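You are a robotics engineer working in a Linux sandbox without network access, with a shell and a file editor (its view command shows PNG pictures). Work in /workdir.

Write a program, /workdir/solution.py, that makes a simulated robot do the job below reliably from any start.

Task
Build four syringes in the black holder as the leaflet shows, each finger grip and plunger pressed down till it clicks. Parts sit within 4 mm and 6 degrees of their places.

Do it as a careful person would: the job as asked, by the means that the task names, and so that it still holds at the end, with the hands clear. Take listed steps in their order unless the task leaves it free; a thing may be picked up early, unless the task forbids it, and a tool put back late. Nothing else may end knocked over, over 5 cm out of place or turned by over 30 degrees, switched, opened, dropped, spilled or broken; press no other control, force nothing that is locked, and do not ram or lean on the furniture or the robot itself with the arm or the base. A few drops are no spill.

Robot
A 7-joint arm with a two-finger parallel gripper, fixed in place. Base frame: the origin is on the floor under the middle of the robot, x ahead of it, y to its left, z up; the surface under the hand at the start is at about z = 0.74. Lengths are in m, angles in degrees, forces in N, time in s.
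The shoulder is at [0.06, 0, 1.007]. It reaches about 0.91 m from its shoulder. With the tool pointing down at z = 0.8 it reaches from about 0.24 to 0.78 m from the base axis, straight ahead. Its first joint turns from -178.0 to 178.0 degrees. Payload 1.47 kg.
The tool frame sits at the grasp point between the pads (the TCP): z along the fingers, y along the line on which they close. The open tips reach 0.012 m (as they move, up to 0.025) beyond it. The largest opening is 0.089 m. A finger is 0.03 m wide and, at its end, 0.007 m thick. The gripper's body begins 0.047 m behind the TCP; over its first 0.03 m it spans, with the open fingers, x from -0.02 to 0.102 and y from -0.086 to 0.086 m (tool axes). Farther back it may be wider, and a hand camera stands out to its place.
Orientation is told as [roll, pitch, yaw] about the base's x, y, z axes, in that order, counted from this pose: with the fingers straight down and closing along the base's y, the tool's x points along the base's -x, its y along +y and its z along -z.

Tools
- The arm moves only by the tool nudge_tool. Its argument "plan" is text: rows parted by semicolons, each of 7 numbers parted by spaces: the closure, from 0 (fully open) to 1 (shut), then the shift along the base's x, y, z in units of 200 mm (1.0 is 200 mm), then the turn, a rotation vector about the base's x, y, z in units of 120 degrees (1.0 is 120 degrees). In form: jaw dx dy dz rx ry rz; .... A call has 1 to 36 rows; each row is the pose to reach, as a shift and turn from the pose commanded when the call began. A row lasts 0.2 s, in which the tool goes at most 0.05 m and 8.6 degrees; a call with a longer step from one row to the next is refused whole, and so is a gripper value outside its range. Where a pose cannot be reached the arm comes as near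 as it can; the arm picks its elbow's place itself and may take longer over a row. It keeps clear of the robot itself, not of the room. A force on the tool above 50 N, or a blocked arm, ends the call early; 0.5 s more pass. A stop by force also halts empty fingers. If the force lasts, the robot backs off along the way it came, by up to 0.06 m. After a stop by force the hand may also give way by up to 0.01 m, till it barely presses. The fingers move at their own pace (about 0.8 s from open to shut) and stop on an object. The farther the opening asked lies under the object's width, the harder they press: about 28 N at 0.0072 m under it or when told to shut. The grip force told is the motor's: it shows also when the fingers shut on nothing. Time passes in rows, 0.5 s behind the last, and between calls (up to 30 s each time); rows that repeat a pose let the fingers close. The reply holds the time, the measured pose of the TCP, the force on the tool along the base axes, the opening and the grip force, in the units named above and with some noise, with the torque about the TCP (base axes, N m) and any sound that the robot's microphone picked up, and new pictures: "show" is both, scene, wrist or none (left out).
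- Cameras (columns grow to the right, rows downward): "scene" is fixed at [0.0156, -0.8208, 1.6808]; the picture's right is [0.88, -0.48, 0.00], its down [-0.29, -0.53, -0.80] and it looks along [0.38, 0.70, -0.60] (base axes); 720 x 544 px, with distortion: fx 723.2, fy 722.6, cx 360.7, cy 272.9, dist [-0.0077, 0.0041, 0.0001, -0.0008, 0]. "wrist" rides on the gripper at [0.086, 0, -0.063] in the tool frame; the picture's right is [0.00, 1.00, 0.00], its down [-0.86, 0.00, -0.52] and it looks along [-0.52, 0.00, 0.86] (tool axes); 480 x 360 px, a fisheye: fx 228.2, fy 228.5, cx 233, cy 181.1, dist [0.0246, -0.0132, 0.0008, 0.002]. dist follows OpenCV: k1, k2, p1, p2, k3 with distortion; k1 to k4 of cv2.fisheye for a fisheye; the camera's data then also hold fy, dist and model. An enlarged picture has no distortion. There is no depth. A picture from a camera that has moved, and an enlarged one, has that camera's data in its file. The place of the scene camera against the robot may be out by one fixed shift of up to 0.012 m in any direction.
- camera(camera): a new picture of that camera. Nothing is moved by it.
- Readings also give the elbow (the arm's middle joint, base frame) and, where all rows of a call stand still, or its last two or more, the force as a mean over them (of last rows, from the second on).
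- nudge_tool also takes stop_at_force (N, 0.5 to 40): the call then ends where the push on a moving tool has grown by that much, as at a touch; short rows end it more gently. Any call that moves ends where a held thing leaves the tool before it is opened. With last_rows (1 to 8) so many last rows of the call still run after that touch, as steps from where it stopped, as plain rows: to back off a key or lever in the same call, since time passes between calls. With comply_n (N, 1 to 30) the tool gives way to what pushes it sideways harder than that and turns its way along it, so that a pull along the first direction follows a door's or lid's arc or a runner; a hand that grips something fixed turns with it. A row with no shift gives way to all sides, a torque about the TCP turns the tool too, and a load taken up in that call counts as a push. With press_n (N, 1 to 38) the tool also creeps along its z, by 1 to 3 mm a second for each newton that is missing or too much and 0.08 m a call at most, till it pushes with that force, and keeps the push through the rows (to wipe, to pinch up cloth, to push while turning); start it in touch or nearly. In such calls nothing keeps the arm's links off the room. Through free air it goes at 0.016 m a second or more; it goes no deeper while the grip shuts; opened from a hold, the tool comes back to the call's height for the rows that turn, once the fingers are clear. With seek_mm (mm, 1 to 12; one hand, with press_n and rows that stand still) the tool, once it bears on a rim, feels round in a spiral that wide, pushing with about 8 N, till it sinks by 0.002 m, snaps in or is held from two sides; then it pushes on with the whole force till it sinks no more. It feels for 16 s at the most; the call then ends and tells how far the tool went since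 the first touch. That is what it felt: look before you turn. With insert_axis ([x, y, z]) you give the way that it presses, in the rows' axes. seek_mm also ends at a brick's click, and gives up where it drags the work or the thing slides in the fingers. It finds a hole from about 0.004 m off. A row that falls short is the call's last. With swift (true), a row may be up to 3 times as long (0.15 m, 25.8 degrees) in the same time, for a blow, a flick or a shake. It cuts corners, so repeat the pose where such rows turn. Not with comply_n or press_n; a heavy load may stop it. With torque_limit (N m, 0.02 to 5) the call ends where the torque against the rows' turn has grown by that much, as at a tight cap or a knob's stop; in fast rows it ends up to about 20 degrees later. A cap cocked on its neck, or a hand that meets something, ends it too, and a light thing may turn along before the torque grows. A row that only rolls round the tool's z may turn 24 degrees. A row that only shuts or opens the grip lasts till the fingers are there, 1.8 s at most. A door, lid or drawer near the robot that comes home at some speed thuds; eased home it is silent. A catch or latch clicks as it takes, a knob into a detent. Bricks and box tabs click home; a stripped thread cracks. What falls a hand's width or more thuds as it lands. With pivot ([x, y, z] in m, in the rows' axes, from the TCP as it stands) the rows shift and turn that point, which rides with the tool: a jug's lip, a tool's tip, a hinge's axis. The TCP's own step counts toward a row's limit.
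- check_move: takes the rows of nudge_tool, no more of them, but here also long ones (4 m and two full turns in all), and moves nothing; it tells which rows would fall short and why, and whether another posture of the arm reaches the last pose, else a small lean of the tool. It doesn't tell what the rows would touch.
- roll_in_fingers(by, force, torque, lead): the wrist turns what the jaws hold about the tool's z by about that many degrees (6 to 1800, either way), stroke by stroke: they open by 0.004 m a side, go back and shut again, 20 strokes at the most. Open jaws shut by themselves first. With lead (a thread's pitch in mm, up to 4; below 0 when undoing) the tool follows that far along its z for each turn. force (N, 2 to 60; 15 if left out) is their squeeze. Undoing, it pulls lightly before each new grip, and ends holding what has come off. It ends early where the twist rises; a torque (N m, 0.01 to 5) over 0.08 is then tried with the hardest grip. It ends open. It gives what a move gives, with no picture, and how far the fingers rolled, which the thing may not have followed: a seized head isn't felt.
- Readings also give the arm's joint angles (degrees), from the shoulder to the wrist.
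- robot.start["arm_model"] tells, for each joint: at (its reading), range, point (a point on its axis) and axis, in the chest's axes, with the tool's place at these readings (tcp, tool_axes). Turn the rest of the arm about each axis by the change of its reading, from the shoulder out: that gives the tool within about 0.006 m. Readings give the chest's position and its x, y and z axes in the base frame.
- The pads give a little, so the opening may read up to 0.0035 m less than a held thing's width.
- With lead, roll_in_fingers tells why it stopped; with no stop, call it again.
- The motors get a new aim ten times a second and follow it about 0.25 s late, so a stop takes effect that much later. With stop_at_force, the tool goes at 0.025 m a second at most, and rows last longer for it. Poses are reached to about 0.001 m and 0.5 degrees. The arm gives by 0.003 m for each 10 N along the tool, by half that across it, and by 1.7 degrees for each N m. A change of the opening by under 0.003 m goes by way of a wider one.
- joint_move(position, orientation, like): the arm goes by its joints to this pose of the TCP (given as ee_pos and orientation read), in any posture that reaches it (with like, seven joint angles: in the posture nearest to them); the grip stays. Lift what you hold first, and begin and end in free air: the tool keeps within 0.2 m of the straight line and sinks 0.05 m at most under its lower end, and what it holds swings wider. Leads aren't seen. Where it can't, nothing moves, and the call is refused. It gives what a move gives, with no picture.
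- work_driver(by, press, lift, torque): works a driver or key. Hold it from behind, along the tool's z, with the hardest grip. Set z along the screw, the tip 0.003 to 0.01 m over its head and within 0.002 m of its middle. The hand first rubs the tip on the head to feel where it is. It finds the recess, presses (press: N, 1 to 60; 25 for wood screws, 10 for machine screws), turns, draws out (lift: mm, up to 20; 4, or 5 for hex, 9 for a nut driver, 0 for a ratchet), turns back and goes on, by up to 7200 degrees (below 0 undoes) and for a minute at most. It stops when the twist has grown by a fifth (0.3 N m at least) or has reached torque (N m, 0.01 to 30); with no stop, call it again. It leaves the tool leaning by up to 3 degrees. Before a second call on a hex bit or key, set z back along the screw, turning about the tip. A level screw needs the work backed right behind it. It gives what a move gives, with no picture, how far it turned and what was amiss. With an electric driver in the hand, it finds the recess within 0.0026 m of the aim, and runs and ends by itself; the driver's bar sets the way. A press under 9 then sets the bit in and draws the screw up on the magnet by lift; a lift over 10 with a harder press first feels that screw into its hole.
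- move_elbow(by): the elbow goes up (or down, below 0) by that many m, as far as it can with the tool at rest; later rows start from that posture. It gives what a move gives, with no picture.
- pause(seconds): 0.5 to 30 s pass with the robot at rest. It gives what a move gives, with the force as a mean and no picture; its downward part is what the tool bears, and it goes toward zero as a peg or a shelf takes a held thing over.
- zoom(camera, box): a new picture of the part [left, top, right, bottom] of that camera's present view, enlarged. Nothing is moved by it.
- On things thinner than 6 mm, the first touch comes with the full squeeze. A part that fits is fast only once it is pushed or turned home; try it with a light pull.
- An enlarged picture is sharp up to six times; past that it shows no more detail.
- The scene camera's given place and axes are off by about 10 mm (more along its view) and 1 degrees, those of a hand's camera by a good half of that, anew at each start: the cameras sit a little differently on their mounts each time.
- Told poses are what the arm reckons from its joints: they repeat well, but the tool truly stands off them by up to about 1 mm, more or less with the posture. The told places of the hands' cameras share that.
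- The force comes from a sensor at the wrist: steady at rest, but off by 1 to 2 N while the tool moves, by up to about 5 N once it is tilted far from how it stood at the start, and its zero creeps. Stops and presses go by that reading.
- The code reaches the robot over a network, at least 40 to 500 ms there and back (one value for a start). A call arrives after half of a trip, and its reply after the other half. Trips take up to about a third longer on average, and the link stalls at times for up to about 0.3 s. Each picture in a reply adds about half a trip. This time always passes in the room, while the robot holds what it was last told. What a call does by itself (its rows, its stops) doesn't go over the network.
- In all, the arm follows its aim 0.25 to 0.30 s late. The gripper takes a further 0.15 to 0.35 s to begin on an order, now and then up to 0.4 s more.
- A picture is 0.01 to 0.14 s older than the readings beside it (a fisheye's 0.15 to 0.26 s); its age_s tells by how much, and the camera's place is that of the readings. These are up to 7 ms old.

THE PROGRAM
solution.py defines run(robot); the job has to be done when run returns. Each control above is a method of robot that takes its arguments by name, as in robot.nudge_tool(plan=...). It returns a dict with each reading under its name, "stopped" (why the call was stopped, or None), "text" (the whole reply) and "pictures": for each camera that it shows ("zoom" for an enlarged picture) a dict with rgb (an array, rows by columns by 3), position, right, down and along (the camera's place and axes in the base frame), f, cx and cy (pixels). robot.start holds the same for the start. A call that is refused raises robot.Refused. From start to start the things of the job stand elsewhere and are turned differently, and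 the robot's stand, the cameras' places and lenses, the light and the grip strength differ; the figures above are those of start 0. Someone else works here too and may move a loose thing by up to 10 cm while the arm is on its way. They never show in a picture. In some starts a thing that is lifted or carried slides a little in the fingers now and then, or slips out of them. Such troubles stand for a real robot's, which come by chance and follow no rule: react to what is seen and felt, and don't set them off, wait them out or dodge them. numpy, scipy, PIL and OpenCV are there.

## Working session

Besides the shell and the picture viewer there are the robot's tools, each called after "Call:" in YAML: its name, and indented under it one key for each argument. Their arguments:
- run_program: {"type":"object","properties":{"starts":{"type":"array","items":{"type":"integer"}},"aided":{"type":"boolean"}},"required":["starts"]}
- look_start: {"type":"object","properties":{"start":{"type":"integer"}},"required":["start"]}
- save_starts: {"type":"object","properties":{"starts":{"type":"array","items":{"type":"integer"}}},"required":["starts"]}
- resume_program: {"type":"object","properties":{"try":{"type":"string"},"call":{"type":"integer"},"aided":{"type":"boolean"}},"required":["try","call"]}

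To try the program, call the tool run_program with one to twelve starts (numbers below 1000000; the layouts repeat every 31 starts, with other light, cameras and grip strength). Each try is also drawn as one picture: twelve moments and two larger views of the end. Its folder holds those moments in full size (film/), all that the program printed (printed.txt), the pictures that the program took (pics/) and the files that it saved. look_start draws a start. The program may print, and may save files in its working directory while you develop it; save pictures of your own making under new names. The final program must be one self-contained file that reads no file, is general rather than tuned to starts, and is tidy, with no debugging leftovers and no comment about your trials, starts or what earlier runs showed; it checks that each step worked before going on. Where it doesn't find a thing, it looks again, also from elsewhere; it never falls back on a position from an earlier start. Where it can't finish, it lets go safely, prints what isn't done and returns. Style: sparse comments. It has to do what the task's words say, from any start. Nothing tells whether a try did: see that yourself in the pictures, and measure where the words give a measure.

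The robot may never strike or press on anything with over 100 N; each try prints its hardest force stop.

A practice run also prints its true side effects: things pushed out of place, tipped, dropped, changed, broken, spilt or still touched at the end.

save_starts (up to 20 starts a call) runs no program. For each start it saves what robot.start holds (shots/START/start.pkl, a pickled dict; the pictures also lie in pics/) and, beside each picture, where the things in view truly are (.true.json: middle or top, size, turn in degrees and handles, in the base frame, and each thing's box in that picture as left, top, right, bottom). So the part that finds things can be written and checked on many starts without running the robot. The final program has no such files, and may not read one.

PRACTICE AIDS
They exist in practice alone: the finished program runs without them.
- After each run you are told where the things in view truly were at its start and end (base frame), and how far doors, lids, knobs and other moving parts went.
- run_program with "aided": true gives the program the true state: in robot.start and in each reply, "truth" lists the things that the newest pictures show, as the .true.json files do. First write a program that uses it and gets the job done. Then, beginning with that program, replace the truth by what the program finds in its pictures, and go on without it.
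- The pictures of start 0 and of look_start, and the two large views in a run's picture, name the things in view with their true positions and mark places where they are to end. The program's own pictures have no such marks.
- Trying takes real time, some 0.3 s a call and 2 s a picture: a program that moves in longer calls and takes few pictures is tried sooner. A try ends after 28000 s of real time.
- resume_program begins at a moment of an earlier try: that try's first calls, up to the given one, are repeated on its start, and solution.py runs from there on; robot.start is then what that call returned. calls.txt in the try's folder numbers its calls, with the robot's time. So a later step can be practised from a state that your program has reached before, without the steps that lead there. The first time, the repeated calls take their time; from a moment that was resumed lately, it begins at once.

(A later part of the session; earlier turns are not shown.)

Call:
run_program:
  starts: [0,2,4,5,6,7,9,10,13,14]
  aided: true

```text
start 0: the program ran to its end; ended at 758 s after 429 calls; force stops 0; side effects: none; picture: runs/010_start0/film.png
truly, at the start (base frame, m): glass barrel middle [0.515, 0.351, 0.793], turned 159.0 degrees; glass barrel middle [0.588, 0.23, 0.793], turned -63.0 degrees; glass barrel middle [0.689, 0.377, 0.793], turned 24.0 degrees; glass barrel middle [0.454, 0.164, 0.752], turned 38.0 degrees; finger grip middle [0.446, 0.086, 0.745], turned 12.0 degrees; plunger middle [0.613, -0.199, 0.807], turned -58.0 degrees; finger grip middle [0.438, 0.42, 0.745], turned 143.0 degrees; plunger middle [0.64, -0.242, 0.807], turned -38.0 degrees; finger grip middle [0.32, 0.109, 0.745], turned -79.0 degrees; plunger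 middle [0.666, -0.284, 0.807], turned -18.0 degrees; finger grip middle [0.642, 0.142, 0.745], turned 28.0 degrees; plunger middle [0.692, -0.327, 0.807], turned 2.0 degrees; barrel stand middle [0.608, 0.358, 0.767], turned 0.0 degrees
truly, at the end (base frame, m): glass barrel middle [0.538, -0.102, 0.802], turned 64.0 degrees; glass barrel middle [0.538, -0.037, 0.802], turned -108.0 degrees; glass barrel middle [0.538, 0.218, 0.801], turned -97.0 degrees; glass barrel middle [0.538, 0.153, 0.802], turned -120.0 degrees; finger grip middle [0.538, -0.037, 0.855], turned 90.0 degrees; plunger middle [0.538, -0.102, 0.83], turned 2.0 degrees; finger grip middle [0.538, 0.153, 0.855], turned -88.0 degrees; plunger middle [0.538, 0.218, 0.83], turned -98.0 degrees; finger grip middle [0.538, -0.102, 0.855], turned 87.0 degrees; plunger middle [0.538, -0.037, 0.83], turned 42.0 degrees; finger grip middle [0.538, 0.218, 0.855], turned -90.0 degrees; plunger middle [0.538, 0.153, 0.83], turned 77.0 degrees; barrel stand middle [0.608, 0.358, 0.767], turned 0.0 degrees; leaflet middle [0.815, 0.11, 0.873], turned -87.0 degrees
1] tilt 0.1 err [-0.  1. -1.] ttilt 1
[361 t=632]   mouth [-0.8  0.6  0. ]
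[367 t=646] SEATED plunger 0.095 off [ 0.7 -0.2 -0.5] q [  8.  -5.  10. 131.  -1.  39.   9.]
[372 t=654]   fit plunger v[87] ok q=0.91 [ 0.6661 -0.2826  0.8061] tilt 0.7 err [ 0.  1. -1.] ttilt 0
[375 t=659]   fit plunger v[88] ok q=0.83 [ 0.666  -0.2821  0.8058] tilt 0.7 err [-0.  2. -1.] ttilt 0
[378 t=663] PICKED plunger swing -0.0 roll 0.0 at [  0.    0.  120.4] w 25/45 width 0.0248 q [-18.  46. -12.  66.  10.  69.  34.]
[381 t=668]   fit plunger v[89] ok q=0.95 [ 0.5404 -0.0355  0.9552] tilt 0.6 err [0. 1. 0.] ttilt 1
[381 t=668]   in hand swing 0.5 roll -0.7 at [  2.6   1.1 120. ] w 25/45
[381 t=668]   fit finger grip v[89] ok q=0.78 [ 0.5379 -0.0367  0.8538] tilt 0.3 err [-0.  0. -1.] ttilt 0
[381 t=668]   mouth [-0.7 -1.   0. ]
[387 t=682] SEATED plunger -0.095 off [ 1.2 -0.5 -0. ] q [ -4.   3.  -1. 117.   1.  60.  -1.]
[392 t=689]   fit plunger v[90] ok q=0.90 [ 0.6135 -0.198   0.8063] tilt 0.4 err [ 0.  1. -1.] ttilt 0
[395 t=693]   fit plunger v[91] ok q=0.74 [ 0.6128 -0.1982  0.8067] tilt 0.1 err [-0.  1. -0.] ttilt 0
[398 t=697] PICKED plunger swing -0.0 roll 0.0 at [  0.    0.  120.4] w 25/45 width 0.0248 q [-10.  28. -11.  95.   6.  57.  35.]
[401 t=702]   fit plunger v[92] ok q=0.97 [ 0.5397 -0.0997  0.9548] tilt 1.0 err [-0.  0. -0.] ttilt 1
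[401 t=702]   in hand swing 0.7 roll 0.3 at [  1.6  -0.7 120.5] w 25/45
[401 t=702]   fit finger grip v[92] ok q=0.77 [ 0.539  -0.0987  0.8536] tilt 0.7 err [-0.  1. -1.] ttilt 2
[401 t=702]   mouth [0.5 1.9 0. ]
[407 t=716] SEATED plunger -0.160 off [ 0.9 -0.6  0. ] q [ -7.   5.  -4. 114.  -0.  61. -13.]
[412 t=724]   fit plunger v[93] ok q=0.96 [ 0.6397 -0.2415  0.8063] tilt 0.8 err [ 1.  0. -1.] ttilt 0
[415 t=729]   fit plunger v[94] ok q=0.92 [ 0.6397 -0.2418  0.8064] tilt 0.8 err [ 1.  0. -1.] ttilt 0
[418 t=733] PICKED plunger swing -0.0 roll 0.0 at [  0.    0.  120.4] w 25/45 width 0.0244 q [-23.  36.   1.  82.  -1.  63. -92.]
[421 t=740]   fit plunger v[95] ok q=0.98 [0.5387 0.2194 0.955 ] tilt 1.0 err [-0.  1. -0.] ttilt 1
[421 t=740]   in hand swing 0.6 roll -0.6 at [  0.3   0.6 119.9] w 25/45
[421 t=740]   fit finger grip v[95] ok q=0.79 [0.538  0.219  0.8537] tilt 0.7 err [-0.  1. -1.] ttilt 0
[421 t=740]   mouth [-0.8 -0.3  0. ]
[427 t=754] SEATED plunger 0.160 off [0.3 0.2 0.1] q [ 16.  12.   9. 105.  -1.  63.  16.]
[429 t=758] unwound [ 22. -11.   3. 112.   0.  79.  15.]
real 1029 cpu 35 calls 429 pics 96 MB 247

start 2: the program ran to its end; ended at 837 s after 476 calls; force stops 0; side effects: syr plunger is still touched; picture: runs/010_start2/film.png
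truly, at the start (base frame, m): glass barrel middle [0.495, 0.184, 0.793], turned 118.0 degrees; glass barrel middle [0.553, 0.356, 0.793], turned -177.0 degrees; glass barrel middle [0.475, 0.264, 0.793], turned -18.0 degrees; glass barrel middle [0.791, 0.34, 0.775], turned -95.0 degrees; finger grip middle [0.748, 0.157, 0.745], turned -90.0 degrees; plunger middle [0.582, -0.198, 0.807], turned -73.0 degrees; finger grip middle [0.479, 0.129, 0.745], turned 70.0 degrees; plunger middle [0.596, -0.246, 0.807], turned -53.0 degrees; finger grip middle [0.469, -0.087, 0.745], turned 169.0 degrees; plunger middle [0.61, -0.294, 0.807], turned -33.0 degrees; finger grip middle [0.735, 0.014, 0.745], turned -2.0 degrees; plunger middle [0.625, -0.342, 0.807], turned -13.0 degrees; plunger stand middle [0.603, -0.27, 0.755], turned 17.0 degrees
truly, at the end (base frame, m): glass barrel middle [0.638, 0.154, 0.802], turned 150.0 degrees; glass barrel middle [0.639, -0.037, 0.802], turned -125.0 degrees; glass barrel middle [0.638, -0.102, 0.801], turned -49.0 degrees; glass barrel middle [0.73, 0.163, 0.754], turned 82.0 degrees; finger grip middle [0.636, 0.156, 0.855], turned 91.0 degrees; plunger middle [0.638, -0.102, 0.83], turned -7.0 degrees; finger grip middle [0.782, 0.175, 0.759], turned 102.0 degrees; plunger middle [0.596, -0.246, 0.812], turned -53.0 degrees; finger grip middle [0.638, -0.102, 0.855], turned 89.0 degrees; plunger middle [0.637, 0.155, 0.83], turned 158.0 degrees; finger grip middle [0.641, -0.037, 0.855], turned 91.0 degrees; plunger middle [0.64, -0.037, 0.83], turned 62.0 degrees; plunger stand middle [0.603, -0.27, 0.755], turned 17.0 degrees; blue plug middle [0.799, -0.549, 0.747], turned 0.0 degrees; plunger case middle [0.988,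 -0.307, 0.782], turned -89.0 degrees; red plug middle [0.833, -0.561, 0.747], turned 0.0 degrees
0.6393 0.219  0.9568] tilt 1.2 err [-12.  -7.  -5.] ttilt 6
[437 t=758]   in hand swing 4.0 roll 14.1 at [  1.2 -25.8 122.8] w 25/45
[437 t=758]   fit finger grip v[107] NO q=0.07 [0.6384 0.2174 0.8547] tilt 0.7 err [-3. 63. -0.] ttilt 3
[437 t=758]   mouth [-0.4 -0.4  0. ]
plunger: stopped in row 21: the force on the tool changed by as much as was asked; the commanded pose now lies on the row's line, as far along as the tool got
[444 t=774]   fit plunger v[108] ok q=0.77 [0.6385 0.2176 0.9544] tilt 0.7 err [ -4. -13.  -7.] ttilt 7
[444 t=774]   in hand swing 4.3 roll 14.6 at [  1.4 -26.4 123.3] w 25/45
[444 t=774]   fit finger grip v[108] NO q=0.09 [0.6384 0.2174 0.8547] tilt 0.7 err [-3. 63. -0.] ttilt 3
[444 t=774]   mouth [-0.4 -0.4  0. ]
plunger: stopped in row 21: the force on the tool changed by as much as was asked; the commanded pose now lies on the row's line, as far along as the tool got
[451 t=790]   fit plunger v[109] ok q=0.86 [0.6351 0.1564 0.9549] tilt 12.3 err [ 4. -8. -6.] ttilt 6
[451 t=790]   in hand swing 16.9 roll 17.5 at [ 17.3 -31.5 119.3] w 25/45
[451 t=790]   fit finger grip v[109] ok q=0.76 [0.6417 0.1536 0.8542] tilt 0.4 err [ 1. -0. -1.] ttilt 3
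[451 t=790]   mouth [2.9 0.9 0. ]
plunger: stopped in row 8: the force on the tool changed by as much as was asked; the commanded pose now lies on the row's line, as far along as the tool got
[458 t=800]   fit plunger v[110] ok q=0.88 [0.6384 0.1532 0.9559] tilt 1.2 err [ 5. -6. -4.] ttilt 7
[458 t=800]   in hand swing 15.7 roll 17.6 at [ 17.4 -31.6 119. ] w 25/45
[458 t=800]   fit finger grip v[110] ok q=0.93 [0.6407 0.1553 0.8535] tilt 2.2 err [ 1. -1. -2.] ttilt 3
[458 t=800]   mouth [1.9 2.6 0. ]
[464 t=814] SEATED plunger 0.095 off [ 2.1 -1.2 -3.9] q [  3.   8.  16. 119. -24.  34. -84.]
[470 t=828]   fit plunger v[111] ok q=0.93 [ 0.5972 -0.2457  0.8067] tilt 0.6 err [ 1.  0. -0.] ttilt 0
[473 t=833]   fit plunger v[112] ok q=0.95 [ 0.5974 -0.2453  0.8066] tilt 0.8 err [ 1.  1. -0.] ttilt 0
[476 t=837] PICKED plunger swing -0.0 roll 0.0 at [  0.    0.  120.4] w 25/45 width 0.0248 q [ -6.  30. -24.  94.  15.  59. 105.]
[476 t=837] CRASH Traceback (most recent call last):
  File "solution.py", line 1684, in run
    try: _run(rec)
         ~~~~^^^^^
  File "solution.py", line 1617, in run
    Builder(robot).build()
    ~~~~~~~~~~~~~~~~~~~~^^
  File "solution.py", line 1611, in build
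    raise Trouble("too many")
<run_path>.Trouble: too many

real 1164 cpu 34 calls 476 pics 113 MB 245

start 4: the program ran to its end; ended at 896 s after 439 calls; force stops 0; side effects: none; picture: runs/010_start4/film.png
truly, at the start (base frame, m): glass barrel middle [0.548, 0.542, 0.793], turned 70.0 degrees; glass barrel middle [0.653, 0.367, 0.793], turned 145.0 degrees; glass barrel middle [0.656, 0.613, 0.793], turned 88.0 degrees; glass barrel middle [0.626, 0.113, 0.793], turned -51.0 degrees; finger grip middle [0.423, 0.132, 0.745], turned -89.0 degrees; plunger middle [0.721, -0.084, 0.807], turned -92.0 degrees; finger grip middle [0.481, 0.412, 0.745], turned -32.0 degrees; plunger middle [0.72, -0.134, 0.807], turned -72.0 degrees; finger grip middle [0.362, -0.024, 0.745], turned 87.0 degrees; plunger middle [0.718, -0.184, 0.807], turned -52.0 degrees; finger grip middle [0.636, 0.247, 0.745], turned 68.0 degrees; plunger middle [0.716, -0.234, 0.807], turned -32.0 degrees; plunger stand middle [0.719, -0.159, 0.755], turned -2.0 degrees
truly, at the end (base frame, m): glass barrel middle [0.538, 0.063, 0.801], turned -65.0 degrees; glass barrel middle [0.538, 0.253, 0.801], turned -109.0 degrees; glass barrel middle [0.538, 0.318, 0.802], turned 2.0 degrees; glass barrel middle [0.538, -0.002, 0.801], turned -66.0 degrees; finger grip middle [0.538, -0.002, 0.855], turned -90.0 degrees; plunger middle [0.538, 0.063, 0.83], turned 163.0 degrees; finger grip middle [0.538, 0.063, 0.855], turned -90.0 degrees; plunger middle [0.538, 0.253, 0.83], turned -147.0 degrees; finger grip middle [0.538, 0.253, 0.855], turned 90.0 degrees; plunger middle [0.538, -0.002, 0.83], turned 68.0 degrees; finger grip middle [0.538, 0.318, 0.855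], turned -87.0 degrees; plunger middle [0.538, 0.318, 0.83], turned -137.0 degrees; plunger stand middle [0.719, -0.159, 0.755], turned -2.0 degrees
[370 t=744]   mouth [-0.3 -0.5  0. ]
[376 t=759] SEATED plunger -0.095 off [ 0.6 -0.2 -0.7] q [ 13.   4.  -6. 116.   1.  61.  19.]
[381 t=770]   fit plunger v[106] ok q=0.90 [ 0.7191 -0.135   0.8069] tilt 0.6 err [-1. -1. -0.] ttilt 0
[384 t=775]   fit plunger v[107] ok q=0.88 [ 0.7186 -0.1356  0.8068] tilt 0.7 err [-1. -2. -0.] ttilt 0
[387 t=780] PICKED plunger swing -0.0 roll 0.0 at [  0.    0.  120.4] w 25/45 width 0.0244 q [ -13.   47.    2.   64.   -2.   70. -105.]
[390 t=788]   fit plunger v[108] ok q=0.99 [0.5374 0.2513 0.9547] tilt 0.8 err [-1. -1. -0.] ttilt 1
[390 t=788]   in hand swing 0.8 roll -0.7 at [  0.5   1.4 120.6] w 25/45
[390 t=788]   fit finger grip v[108] ok q=0.80 [0.5371 0.2524 0.855 ] tilt 0.4 err [-1. -1. -0.] ttilt 0
[390 t=788]   mouth [-0.5 -0.1  0. ]
[396 t=803] SEATED plunger 0.095 off [ 0.2  0.  -0.2] q [ 23.  15.   5. 101.  -1.  64.   9.]
[401 t=814]   fit plunger v[109] ok q=0.92 [ 0.7157 -0.2344  0.8068] tilt 0.2 err [-0. -0. -0.] ttilt 0
[404 t=819]   fit plunger v[110] ok q=0.74 [ 0.7155 -0.2352  0.8065] tilt 0.4 err [-1. -1. -0.] ttilt 0
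[407 t=824] PICKED plunger swing -0.0 roll 0.0 at [  0.    0.  120.4] w 25/45 width 0.0244 q [ -22.   54.    6.   51.   -6.   74. -112.]
[411 t=834]   fit plunger v[111] ok q=0.99 [0.5373 0.3171 0.9549] tilt 0.7 err [-1. -1. -0.] ttilt 0
[411 t=834]   in hand swing 0.7 roll -0.0 at [  0.4   0.3 120.5] w 25/45
[411 t=834]   fit finger grip v[111] ok q=0.78 [0.5348 0.3165 0.8545] tilt 1.5 err [-1. -0. -1.] ttilt 2
[411 t=834]   mouth [-2.9 -1.   0. ]
[417 t=850] SEATED plunger 0.160 off [ 0.5  0.3 -0.8] q [29. 22.  5. 92. -1. 67. 45.]
[422 t=860]   fit plunger v[112] ok q=0.95 [ 0.7173 -0.1842  0.8072] tilt 0.5 err [-1. -0.  0.] ttilt 0
[425 t=865]   fit plunger v[113] ok q=0.94 [ 0.7174 -0.1839  0.8068] tilt 0.4 err [-1.  0. -0.] ttilt 0
[428 t=870] PICKED plunger swing -0.0 roll 0.0 at [  0.    0.  120.4] w 25/45 width 0.0248 q [ -4.  51. -23.  59.  19.  73. 114.]
[431 t=877]   fit plunger v[114] ok q=0.99 [ 0.5366 -0.0022  0.9546] tilt 0.7 err [-0. -0.  1.] ttilt 1
[431 t=877]   in hand swing 0.7 roll 0.2 at [-1.000e-01 -1.000e-01  1.208e+02] w 25/45
[431 t=877]   fit finger grip v[114] ok q=0.79 [ 0.537  -0.0032  0.8546] tilt 0.9 err [-1. -1. -0.] ttilt 0
[431 t=877]   mouth [-0.2 -0.7  0. ]
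[437 t=892] SEATED plunger -0.160 off [ 0.  -0.6 -0.4] q [  7.   4.  -8. 116.   1.  61.  16.]
[439 t=896] unwound [  2. -12.  -2. 112.  -0.  79.  17.]
real 1083 cpu 38 calls 439 pics 115 MB 248

start 5: the program ran to its end; ended at 668 s after 372 calls; force stops 0; side effects: none; picture: runs/010_start5/film.png
truly, at the start (base frame, m): glass barrel middle [0.464, 0.133, 0.793], turned 19.0 degrees; glass barrel middle [0.553, 0.36, 0.793], turned -17.0 degrees; glass barrel middle [0.469, 0.281, 0.753], turned 140.0 degrees; glass barrel middle [0.552, 0.512, 0.793], turned -152.0 degrees; finger grip middle [0.508, 0.346, 0.745], turned -20.0 degrees; plunger middle [0.651, -0.197, 0.807], turned -86.0 degrees; finger grip middle [0.386, 0.255, 0.745], turned 104.0 degrees; plunger middle [0.655, -0.247, 0.807], turned -66.0 degrees; finger grip middle [0.656, 0.137, 0.745], turned 168.0 degrees; plunger middle [0.658, -0.297, 0.807], turned -46.0 degrees; finger grip middle [0.424, -0.188, 0.745], turned -40.0 degrees; plunger middle [0.662, -0.347, 0.807], turned -26.0 degrees; barrel stand middle [0.605, 0.358, 0.767], turned 4.0 degrees; leaflet middle [0.828, 0.086, 0.873], turned -86.0 degrees
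truly, at the end (base frame, m): glass barrel middle [0.538, -0.037, 0.801], turned -124.0 degrees; glass barrel middle [0.538, -0.102, 0.801], turned 12.0 degrees; glass barrel middle [0.538, 0.218, 0.801], turned -150.0 degrees; glass barrel middle [0.538, 0.153, 0.801], turned 176.0 degrees; finger grip middle [0.538, 0.218, 0.855], turned -90.0 degrees; plunger middle [0.538, 0.218, 0.83], turned -161.0 degrees; finger grip middle [0.538, 0.153, 0.855], turned -90.0 degrees; plunger middle [0.538, -0.102, 0.83], turned -21.0 degrees; finger grip middle [0.538, -0.037, 0.855], turned -96.0 degrees; plunger middle [0.538, -0.037, 0.83], turned 29.0 degrees; finger grip middle [0.538, -0.102, 0.855], turned -90.0 degrees; plunger middle [0.538, 0.153, 0.83], turned -26.0 degrees; barrel stand middle [0.605, 0.358, 0.767], turned 4.0 degrees; leaflet middle [0.828, 0.086, 0.873], turned -86.0 degrees
r [-1.  1. -1.] ttilt 0
[304 t=544]   mouth [-0.7 -0.5  0. ]
[310 t=558] SEATED plunger 0.160 off [0.5 0.2 2. ] q [ 10.  12.  16. 107.  -4.  62.   6.]
[315 t=567]   fit plunger v[78] ok q=0.82 [ 0.6575 -0.2961  0.8075] tilt 0.3 err [-0.  1.  0.] ttilt 0
[318 t=572]   fit plunger v[79] ok q=0.60 [ 0.6575 -0.2959  0.8076] tilt 0.2 err [-1.  1.  1.] ttilt 0
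[321 t=576] PICKED plunger swing -0.0 roll 0.0 at [  0.    0.  120.4] w 25/45 width 0.0245 q [-19.  46. -12.  66.  10.  70.  52.]
[324 t=581]   fit plunger v[80] ok q=0.87 [ 0.5386 -0.0348  0.9557] tilt 0.3 err [-0.  1.  1.] ttilt 0
[324 t=581]   in hand swing 0.6 roll 0.3 at [  2.   -1.7 120. ] w 25/45
[324 t=581]   fit finger grip v[80] ok q=0.79 [ 0.5376 -0.0363  0.8541] tilt 0.8 err [-0.  1. -1.] ttilt 0
[324 t=581]   mouth [-0.3 -0.3  0. ]
[330 t=594] SEATED plunger -0.095 off [ 0.6 -0.   1. ] q [ -5.   3.   0. 116.  -0.  61.   4.]
[335 t=602]   fit plunger v[81] ok q=0.90 [ 0.6537 -0.2463  0.8071] tilt 0.2 err [-0.  1.  0.] ttilt 0
[338 t=606]   fit plunger v[82] ok q=0.88 [ 0.6529 -0.2455  0.807 ] tilt 0.3 err [-1.  1.  0.] ttilt 0
[341 t=610] PICKED plunger swing -0.0 roll 0.0 at [  0.    0.  120.4] w 25/45 width 0.0248 q [-16.  39.  -9.  76.   6.  65.  22.]
[344 t=615]   fit plunger v[83] ok q=0.97 [ 0.5398 -0.1002  0.9555] tilt 1.5 err [-0.  1.  0.] ttilt 1
[344 t=615]   in hand swing 1.3 roll -0.2 at [  3.6  -0.7 120.2] w 25/45
[344 t=615]   fit finger grip v[83] ok q=0.80 [ 0.537  -0.1017  0.8549] tilt 0.5 err [-1.  1. -0.] ttilt 1
[344 t=615]   mouth [-0.9 -0.7  0. ]
[350 t=628] SEATED plunger -0.160 off [0.6 0.3 0.7] q [-10.   6.  -2. 113.   0.  62. -10.]
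[355 t=635]   fit plunger v[84] ok q=0.91 [ 0.66   -0.3462  0.8065] tilt 0.8 err [-2.  1. -1.] ttilt 0
[358 t=640]   fit plunger v[85] ok q=0.98 [ 0.6593 -0.3467  0.8069] tilt 0.8 err [-3.  0. -0.] ttilt 0
[361 t=644] PICKED plunger swing -0.0 roll 0.0 at [  0.    0.  120.4] w 25/45 width 0.0245 q [-28.  54.  -4.  50.   3.  76. -43.]
[364 t=651]   fit plunger v[86] ok q=0.97 [0.5386 0.1547 0.9556] tilt 1.4 err [-0.  1.  1.] ttilt 1
[364 t=651]   in hand swing 1.5 roll -0.5 at [2.200e+00 1.000e-01 1.202e+02] w 25/45
[364 t=651]   fit finger grip v[86] ok q=0.80 [0.5379 0.1536 0.8541] tilt 0.9 err [-1.  1. -1.] ttilt 1
[364 t=651]   mouth [ 0.  -0.5  0. ]
[370 t=664] SEATED plunger 0.095 off [ 0.6 -0.   0.2] q [  9.   9.   9. 110.  -1.  63.   6.]
[372 t=668] unwound [ 14. -12.   3. 112.   0.  79.   6.]
real 905 cpu 33 calls 372 pics 87 MB 246

start 6: the program ran to its end; ended at 784 s after 412 calls; force stops 0; side effects: none; picture: runs/010_start6/film.png
truly, at the start (base frame, m): glass barrel middle [0.579, 0.521, 0.793], turned 91.0 degrees; glass barrel middle [0.454, 0.212, 0.793], turned 85.0 degrees; glass barrel middle [0.633, 0.524, 0.793], turned 6.0 degrees; glass barrel middle [0.561, 0.13, 0.759], turned 109.0 degrees; finger grip middle [0.433, 0.243, 0.745], turned 108.0 degrees; plunger middle [0.65, -0.199, 0.807], turned -62.0 degrees; finger grip middle [0.629, 0.115, 0.745], turned 73.0 degrees; plunger middle [0.673, -0.244, 0.807], turned -42.0 degrees; finger grip middle [0.371, -0.085, 0.745], turned -34.0 degrees; plunger middle [0.697, -0.288, 0.807], turned -22.0 degrees; finger grip middle [0.635, -0.003, 0.745], turned -71.0 degrees; plunger middle [0.721, -0.332, 0.807], turned -2.0 degrees; barrel stand middle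 [0.608, 0.358, 0.767], turned 0.0 degrees
truly, at the end (base frame, m): glass barrel middle [0.538, -0.102, 0.801], turned 16.0 degrees; glass barrel middle [0.538, -0.037, 0.801], turned 158.0 degrees; glass barrel middle [0.538, 0.218, 0.801], turned -25.0 degrees; glass barrel middle [0.538, 0.153, 0.802], turned -167.0 degrees; finger grip middle [0.538, 0.218, 0.855], turned 90.0 degrees; plunger middle [0.538, 0.218, 0.83], turned 13.0 degrees; finger grip middle [0.539, 0.154, 0.855], turned 90.0 degrees; plunger middle [0.539, 0.153, 0.83], turned 48.0 degrees; finger grip middle [0.538, -0.037, 0.855], turned -92.0 degrees; plunger middle [0.538, -0.037, 0.83], turned 38.0 degrees; finger grip middle [0.538, -0.102, 0.855], turned 91.0 degrees; plunger middle [0.538, -0.102, 0.83], turned 73.0 degrees; plunger stand middle [0.685, -0.266, 0.755], turned 28.0 degrees; leaflet middle [0.796, 0.099, 0.873], turned -91.0 degrees
[344 t=646]   mouth [-0.8 -0.3  0. ]
[350 t=661] SEATED plunger 0.160 off [ 0.2 -0.3 -0.2] q [  2.  14.  24. 104.  -7.  64.  22.]
[355 t=670]   fit plunger v[99] ok q=0.86 [ 0.6739 -0.2438  0.8063] tilt 0.3 err [ 1.  0. -1.] ttilt 0
[358 t=675]   fit plunger v[100] ok q=0.76 [ 0.6727 -0.2419  0.8056] tilt 0.8 err [-0.  2. -1.] ttilt 0
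[361 t=680] PICKED plunger swing -0.0 roll 0.0 at [  0.    0.  120.4] w 25/45 width 0.0249 q [-23.  44.   2.  69.  -1.  68.  39.]
[364 t=686]   fit plunger v[101] ok q=0.95 [0.5401 0.151  0.9538] tilt 2.0 err [-1. -2. -2.] ttilt 1
[364 t=686]   in hand swing 2.0 roll -0.6 at [  2.6   2.  121. ] w 25/45
[364 t=686]   fit finger grip v[101] ok q=0.80 [0.5384 0.1523 0.8529] tilt 0.5 err [ 0. -1. -2.] ttilt 0
[364 t=686]   mouth [-0.5 -0.   0. ]
[370 t=701] SEATED plunger 0.095 off [-0.3  0.1 -1.3] q [ -3.  10.  22. 108.  -4.  64.  -9.]
[375 t=710]   fit plunger v[102] ok q=0.90 [ 0.6974 -0.288   0.8065] tilt 0.1 err [ 0. -0. -1.] ttilt 0
[378 t=715]   fit plunger v[103] ok q=0.72 [ 0.6967 -0.2872  0.8062] tilt 0.1 err [-0.  1. -1.] ttilt 0
[381 t=720] PICKED plunger swing -0.0 roll 0.0 at [  0.    0.  120.4] w 25/45 width 0.0249 q [-22.  56.  -4.  48.   3.  76.  38.]
[384 t=725]   fit plunger v[104] ok q=0.94 [ 0.5355 -0.0383  0.9501] tilt 3.2 err [-3. -1. -5.] ttilt 0
[384 t=725]   in hand swing 2.8 roll 0.7 at [-8.000e-01  1.000e-01  1.252e+02] w 25/45
[384 t=725]   fit finger grip v[104] ok q=0.79 [ 0.5385 -0.0375  0.8539] tilt 0.5 err [ 0. -1. -1.] ttilt 0
[384 t=725]   mouth [-0.3  0.2  0. ]
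[390 t=741] SEATED plunger -0.095 off [-0.  -0.1 -4.9] q [-10.   7.   7. 112.  -1.  64.   0.]
[395 t=750]   fit plunger v[105] ok q=0.95 [ 0.721  -0.3318  0.807 ] tilt 0.3 err [ 0.  0. -0.] ttilt 0
[398 t=754]   fit plunger v[106] ok q=0.95 [ 0.7207 -0.3314  0.8063] tilt 0.5 err [-0.  1. -1.] ttilt 0
[401 t=759] PICKED plunger swing -15.0 roll 0.0 at [-28.1   0.  116.7] w 25/45 width 0.0249 q [-18.  55. -10.  52.  -2.  63.  48.]
[404 t=766]   fit plunger v[107] ok q=0.99 [ 0.5388 -0.1037  0.954 ] tilt 0.6 err [-0. -1. -1.] ttilt 0
[404 t=766]   in hand swing -14.2 roll 0.2 at [-27.2   0.6 118. ] w 25/45
[404 t=766]   fit finger grip v[107] ok q=0.85 [ 0.5384 -0.1024  0.854 ] tilt 0.7 err [ 0. -0. -1.] ttilt 1
[404 t=766]   mouth [-0.3  0.3  0. ]
[410 t=780] SEATED plunger -0.160 off [ 0.2  0.  -1. ] q [-13.  -6.  -1. 132.   6.  41. -22.]
[412 t=784] unwound [-13. -11.   0. 112.   0.  79. -22.]
real 1008 cpu 35 calls 412 pics 108 MB 236

start 7: the program ran to its end; ended at 747 s after 409 calls; force stops 0; side effects: none; picture: runs/010_start7/film.png
truly, at the start (base frame, m): glass barrel middle [0.481, 0.448, 0.793], turned 95.0 degrees; glass barrel middle [0.7, 0.562, 0.793], turned -178.0 degrees; glass barrel middle [0.437, 0.311, 0.793], turned 37.0 degrees; glass barrel middle [0.688, 0.513, 0.793], turned -110.0 degrees; finger grip middle [0.376, 0.277, 0.745], turned 105.0 degrees; plunger middle [0.612, -0.085, 0.807], turned -82.0 degrees; finger grip middle [0.414, -0.047, 0.745], turned 104.0 degrees; plunger middle [0.619, -0.134, 0.807], turned -62.0 degrees; finger grip middle [0.511, -0.119, 0.745], turned -103.0 degrees; plunger middle [0.626, -0.184, 0.807], turned -42.0 degrees; finger grip middle [0.408, 0.136, 0.745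], turned -146.0 degrees; plunger middle [0.633, -0.233, 0.807], turned -22.0 degrees; plunger stand middle [0.622, -0.159, 0.755], turned 8.0 degrees
truly, at the end (base frame, m): glass barrel middle [0.538, 0.318, 0.801], turned 6.0 degrees; glass barrel middle [0.538, -0.002, 0.801], turned 170.0 degrees; glass barrel middle [0.538, 0.253, 0.801], turned 65.0 degrees; glass barrel middle [0.538, 0.063, 0.801], turned 54.0 degrees; finger grip middle [0.538, 0.318, 0.855], turned -90.0 degrees; plunger middle [0.538, 0.063, 0.83], turned -112.0 degrees; finger grip middle [0.538, -0.002, 0.855], turned -87.0 degrees; plunger middle [0.538, 0.318, 0.83], turned 28.0 degrees; finger grip middle [0.538, 0.253, 0.855], turned 88.0 degrees; plunger middle [0.538, 0.253, 0.83], turned -27.0 degrees; finger grip middle [0.538, 0.063, 0.855], turned -90.0 degrees; plunger middle [0.538, -0.002, 0.83], turned -112.0 degrees; barrel stand middle [0.608, 0.458, 0.767], turned 0.0 degrees
 0.8546] tilt 0.4 err [-2. -0. -0.] ttilt 0
[341 t=613]   mouth [-1.  -0.4  0. ]
[347 t=627] SEATED plunger 0.160 off [ 0.8  0.3 -0.6] q [26. 21.  9. 93. -4. 66. 26.]
[352 t=636]   fit plunger v[92] ok q=0.95 [ 0.61   -0.0852  0.8077] tilt 1.4 err [-2. -0.  1.] ttilt 0
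[355 t=641]   fit plunger v[93] ok q=0.95 [ 0.6095 -0.0851  0.8076] tilt 0.8 err [-2. -0.  1.] ttilt 0
[358 t=646] PICKED plunger swing -0.0 roll 0.0 at [  0.    0.  120.4] w 25/45 width 0.0245 q [ -8.  22.  -0. 103.  -0.  56. -45.]
[361 t=651]   fit plunger v[94] ok q=0.98 [0.5383 0.0628 0.956 ] tilt 1.3 err [-1.  1.  1.] ttilt 1
[361 t=651]   in hand swing 1.1 roll -0.5 at [  3.    0.8 120.1] w 25/45
[361 t=651]   fit finger grip v[94] ok q=0.82 [0.5371 0.0642 0.8547] tilt 0.6 err [-2.  0. -0.] ttilt 1
[361 t=651]   mouth [0.3 0.9 0. ]
[367 t=665] SEATED plunger -0.095 off [ 1.2 -0.1  0.5] q [  3.   4.   5. 115.   0.  62.   1.]
[372 t=676]   fit plunger v[95] ok q=0.85 [ 0.632  -0.2334  0.807 ] tilt 0.1 err [-1. -0.  0.] ttilt 0
[375 t=680]   fit plunger v[96] ok q=0.66 [ 0.6326 -0.2344  0.807 ] tilt 0.1 err [-0. -1. -0.] ttilt 0
[378 t=685] PICKED plunger swing -0.0 roll 0.0 at [  0.    0.  120.4] w 25/45 width 0.0245 q [ -26.   34.    4.   86.   -3.   61. -116.]
[381 t=692]   fit plunger v[97] ok q=0.97 [ 0.5376 -0.0021  0.9575] tilt 0.5 err [-0. -0.  2.] ttilt 1
[381 t=692]   in hand swing 0.1 roll -0.5 at [  1.1   1.  118.5] w 25/45
[381 t=692]   fit finger grip v[97] ok q=0.84 [ 0.5365 -0.0019  0.8546] tilt 0.5 err [-1.  0. -0.] ttilt 0
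[381 t=692]   mouth [-0.2 -0.2  0. ]
[387 t=706] SEATED plunger -0.160 off [0.5 0.  1. ] q [ -5.   2.   5. 118.   0.  60.  -6.]
[392 t=714]   fit plunger v[98] ok q=0.90 [ 0.6241 -0.1833  0.8071] tilt 0.4 err [-2.  1.  0.] ttilt 0
[395 t=718]   fit plunger v[99] ok q=0.96 [ 0.6251 -0.1835  0.8082] tilt 0.2 err [-1.  1.  1.] ttilt 0
[398 t=723] PICKED plunger swing -0.0 roll 0.0 at [  0.    0.  120.4] w 25/45 width 0.0245 q [-17.  29.  -2.  93.   1.  59. -29.]
[401 t=729]   fit plunger v[100] ok q=0.78 [0.5381 0.2538 0.9565] tilt 0.3 err [0. 1. 2.] ttilt 0
[401 t=729]   in hand swing 0.0 roll -0.2 at [  1.3  -0.  119.3] w 25/45
[401 t=729]   fit finger grip v[100] ok q=0.81 [0.5366 0.2529 0.8545] tilt 0.8 err [-1. -0. -1.] ttilt 0
[401 t=729]   mouth [-0.3 -0.4  0. ]
[407 t=743] SEATED plunger 0.095 off [0.2 0.3 1.6] q [ 15.  15.  15. 103.  -4.  63.   5.]
[409 t=747] unwound [ 24. -11.   3. 112.   1.  80.   4.]
real 965 cpu 32 calls 409 pics 101 MB 247

start 9: the program ran to its end; ended at 809 s after 401 calls; force stops 0; side effects: none; picture: runs/010_start9/film.png
truly, at the start (base frame, m): glass barrel middle [0.66, 0.13, 0.793], turned 101.0 degrees; glass barrel middle [0.475, 0.361, 0.793], turned -21.0 degrees; glass barrel middle [0.532, 0.34, 0.793], turned -21.0 degrees; glass barrel middle [0.541, 0.06, 0.759], turned 108.0 degrees; finger grip middle [0.417, 0.212, 0.745], turned -178.0 degrees; plunger middle [0.632, -0.209, 0.807], turned -78.0 degrees; finger grip middle [0.656, 0.172, 0.745], turned 159.0 degrees; plunger middle [0.642, -0.258, 0.807], turned -58.0 degrees; finger grip middle [0.376, 0.129, 0.745], turned 172.0 degrees; plunger middle [0.652, -0.307, 0.807], turned -38.0 degrees; finger grip middle [0.363,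 -0.168, 0.745], turned -13.0 degrees; plunger middle [0.663, -0.356, 0.807], turned -18.0 degrees
truly, at the end (base frame, m): glass barrel middle [0.538, -0.102, 0.801], turned -46.0 degrees; glass barrel middle [0.537, 0.218, 0.801], turned -177.0 degrees; glass barrel middle [0.538, -0.037, 0.801], turned -140.0 degrees; glass barrel middle [0.538, 0.153, 0.801], turned -176.0 degrees; finger grip middle [0.538, -0.102, 0.855], turned 91.0 degrees; plunger middle [0.538, 0.153, 0.83], turned -78.0 degrees; finger grip middle [0.538, -0.037, 0.855], turned -90.0 degrees; plunger middle [0.537, 0.218, 0.83], turned -163.0 degrees; finger grip middle [0.538, 0.153, 0.855], turned 90.0 degrees; plunger middle [0.538, -0.037, 0.83], turned -69.0 degrees; finger grip middle [0.537, 0.218, 0.855], turned -90.0 degrees; plunger middle [0.538, -0.102, 0.83], turned 42.0 degrees; plunger stand middle [0.647, -0.283, 0.755], turned 12.0 degrees
ilt 0
[333 t=666]   mouth [-0.9 -0.   0. ]
[339 t=682] SEATED plunger 0.160 off [0.6 0.  0.1] q [ 23.  12.   2. 106.  -0.  62.  36.]
[344 t=692]   fit plunger v[83] ok q=0.89 [ 0.6317 -0.209   0.8067] tilt 0.4 err [-0.  0. -0.] ttilt 0
[347 t=696]   fit plunger v[84] ok q=0.93 [ 0.6306 -0.2097  0.807 ] tilt 1.0 err [-1. -1.  0.] ttilt 0
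[350 t=702] PICKED plunger swing -0.0 roll 0.0 at [  0.    0.  120.4] w 25/45 width 0.0249 q [-14.  32.  -8.  87.   5.  61. -33.]
[353 t=708]   fit plunger v[85] ok q=0.98 [0.5391 0.1533 0.9564] tilt 1.3 err [-1.  0.  0.] ttilt 1
[353 t=708]   in hand swing 0.8 roll 0.5 at [  2.6  -0.4 119.5] w 25/45
[353 t=708]   fit finger grip v[85] ok q=0.78 [0.5364 0.1525 0.8546] tilt 0.8 err [-2.  1. -0.] ttilt 1
[353 t=708]   mouth [-0.8 -0.6  0. ]
[359 t=723] SEATED plunger 0.095 off [0.1 0.  0.8] q [ 13.   8.   5. 111.  -1.  62.   9.]
[364 t=733]   fit plunger v[86] ok q=0.88 [ 0.6621 -0.3552  0.8067] tilt 0.6 err [-1.  1. -0.] ttilt 0
[367 t=738]   fit plunger v[87] ok q=0.90 [ 0.6621 -0.3548  0.8067] tilt 0.6 err [-1.  1. -0.] ttilt 0
[370 t=744] PICKED plunger swing -15.0 roll 0.0 at [-28.1   0.  116.7] w 25/45 width 0.0243 q [-14.  45. -20.  73.   3.  55.  48.]
[373 t=749]   fit plunger v[88] ok q=0.81 [ 0.5369 -0.1022  0.9547] tilt 1.0 err [-1. -0. -0.] ttilt 1
[373 t=749]   in hand swing -14.3 roll 0.5 at [-2.770e+01 -1.000e-01  1.172e+02] w 25/45
[373 t=749]   fit finger grip v[88] ok q=0.85 [ 0.5377 -0.1021  0.8547] tilt 0.2 err [-0. -0. -0.] ttilt 0
[373 t=749]   mouth [ 0.2 -0.3  0. ]
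[379 t=765] SEATED plunger -0.160 off [ 1.2 -0.5 -0.3] q [ -2.  -7.  -9. 133.  -5.  39.   9.]
[384 t=774]   fit plunger v[89] ok q=0.94 [ 0.6524 -0.3066  0.8075] tilt 0.4 err [0. 0. 1.] ttilt 0
[387 t=780]   fit plunger v[90] ok q=0.94 [ 0.6524 -0.3077  0.8072] tilt 0.2 err [ 0. -1.  0.] ttilt 0
[390 t=785] PICKED plunger swing -0.0 roll 0.0 at [  0.    0.  120.4] w 25/45 width 0.0243 q [-23.  45.  -8.  67.   6.  68. -66.]
[393 t=790]   fit plunger v[91] ok q=0.99 [ 0.5377 -0.0377  0.9556] tilt 0.9 err [-0. -1.  2.] ttilt 1
[393 t=790]   in hand swing -0.5 roll 0.6 at [ 1.000e-01 -2.000e-01  1.194e+02] w 25/45
[393 t=790]   fit finger grip v[91] ok q=0.78 [ 0.5371 -0.0372  0.8546] tilt 0.4 err [-1. -0. -0.] ttilt 0
[393 t=790]   mouth [-0.2 -0.3  0. ]
[399 t=805] SEATED plunger -0.095 off [ 1.3 -0.3  1.4] q [ -0.   2.  -4. 118.  -0.  59.  -9.]
[401 t=809] unwound [ -0. -12.  -4. 113.  -1.  79.  -8.]
real 1035 cpu 34 calls 401 pics 92 MB 245

start 10: the program ran to its end; ended at 799 s after 393 calls; force stops 0; side effects: syr grip is still touched; picture: runs/010_start10/film.png
truly, at the start (base frame, m): glass barrel middle [0.77, 0.374, 0.793], turned 76.0 degrees; glass barrel middle [0.499, 0.168, 0.793], turned 42.0 degrees; glass barrel middle [0.709, 0.524, 0.793], turned -135.0 degrees; glass barrel middle [0.614, 0.321, 0.793], turned -59.0 degrees; finger grip middle [0.501, 0.249, 0.745], turned -123.0 degrees; plunger middle [0.681, -0.231, 0.807], turned -95.0 degrees; finger grip middle [0.516, -0.143, 0.745], turned 89.0 degrees; plunger middle [0.677, -0.281, 0.807], turned -75.0 degrees; finger grip middle [0.753, 0.08, 0.745], turned -108.0 degrees; plunger middle [0.673, -0.331, 0.807], turned -55.0 degrees; finger grip middle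 [0.714, -0.114, 0.745], turned 4.0 degrees; plunger middle [0.669, -0.38, 0.807], turned -35.0 degrees
truly, at the end (base frame, m): glass barrel middle [0.638, 0.153, 0.801], turned -149.0 degrees; glass barrel middle [0.638, -0.037, 0.802], turned -4.0 degrees; glass barrel middle [0.638, 0.218, 0.817], turned 148.0 degrees; glass barrel middle [0.638, -0.102, 0.801], turned -166.0 degrees; finger grip middle [0.638, -0.102, 0.855], turned 89.0 degrees; plunger middle [0.681, -0.231, 0.807], turned -95.0 degrees; finger grip middle [0.638, 0.219, 0.87], turned 90.0 degrees; plunger middle [0.677, -0.281, 0.807], turned -75.0 degrees; finger grip middle [0.638, 0.153, 0.855], turned 90.0 degrees; plunger middle [0.673, -0.331, 0.807], turned -55.0 degrees; finger grip middle [0.638, -0.037, 0.855], turned 90.0 degrees; plunger middle [0.669, -0.38, 0.807], turned -35.0 degrees; barrel stand middle [0.708, 0.358, 0.767], turned 0.0 degrees; leaflet middle [0.911, 0.107, 0.873], turned -88.0 degrees
. 0. 0.]
finger grip: the finger grip did not go home
[340 t=689]   fit finger grip v[90] ok q=0.90 [0.6374 0.2171 0.9305] tilt 1.0 err [ 0. -2. -0.] ttilt 2
[340 t=689]   in hand swing -2.2 roll 0.8 at [-0.8  0.5 25.1] w 39/59
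[340 t=689]   seated v[90] q=0.09 [0.636  0.2152 0.801 ] tilt 3.4 err [-2. 62. -0.] ttilt 0
[340 t=689]   mouth [-3.  -4.3  0. ]
finger grip: the finger grip did not go home
[350 t=712]   fit finger grip v[91] ok q=0.96 [0.6372 0.2146 0.9301] tilt 2.9 err [ 0. -1.  0.] ttilt 3
[350 t=712]   in hand swing 0.9 roll 0.8 at [ 1.3 -0.  25.6] w 39/59
[350 t=712]   seated v[91] q=0.14 [0.637  0.2218 0.8002] tilt 4.9 err [-1. 69. -1.] ttilt 0
[350 t=712]   mouth [0. 0. 0.]
finger grip: the finger grip did not go home
[360 t=735]   fit finger grip v[92] ok q=0.90 [0.638  0.2142 0.9297] tilt 0.6 err [-0. -3. -0.] ttilt 1
[360 t=735]   in hand swing 1.2 roll 0.5 at [-1.1  0.4 25.9] w 39/59
[360 t=735]   seated v[92] q=0.11 [0.6367 0.2147 0.8001] tilt 3.1 err [-1. 62. -1.] ttilt 0
[360 t=735]   mouth [-1.  -4.9  0. ]
finger grip: the finger grip did not go home
[369 t=752]   fit finger grip v[93] ok q=0.90 [0.638  0.2166 0.9299] tilt 2.0 err [-0. -2. -1.] ttilt 2
[369 t=752]   in hand swing 3.4 roll 0.8 at [-1.1  0.4 25.8] w 39/59
[369 t=752]   seated v[93] q=0.14 [0.6386 0.2158 0.7997] tilt 0.9 err [ 1. 63. -1.] ttilt 0
[369 t=752]   mouth [ 1.  -1.6  0. ]
finger grip: the finger grip did not go home
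[378 t=768]   fit finger grip v[94] ok q=0.91 [0.6387 0.2158 0.9302] tilt 0.3 err [-0. -3. -1.] ttilt 1
[378 t=768]   in hand swing 3.2 roll 1.2 at [-1.2  0.2 26. ] w 39/59
[378 t=768]   seated v[94] q=0.12 [0.6372 0.215  0.7995] tilt 2.4 err [-1. 62. -2.] ttilt 0
[378 t=768]   mouth [-1.2 -3.7  0. ]
finger grip: the finger grip did not go home
[387 t=785]   fit finger grip v[95] ok q=0.80 [0.6378 0.2159 0.9298] tilt 0.9 err [-0. -3. -1.] ttilt 1
[387 t=785]   in hand swing 4.0 roll 1.4 at [-1.3  0.  25.9] w 39/59
[387 t=785]   seated v[95] q=0.13 [0.6379 0.2165 0.8001] tilt 1.2 err [-0. 64. -1.] ttilt 0
[387 t=785]   mouth [-0.6 -0.9  0. ]
finger grip: the finger grip did not go home
[393 t=799] CRASH Traceback (most recent call last):
  File "solution.py", line 1684, in run
    try: _run(rec)
         ~~~~^^^^^
  File "solution.py", line 1617, in run
    Builder(robot).build()
    ~~~~~~~~~~~~~~~~~~~~^^
  File "solution.py", line 1611, in build
    raise Trouble("too many")
<run_path>.Trouble: too many

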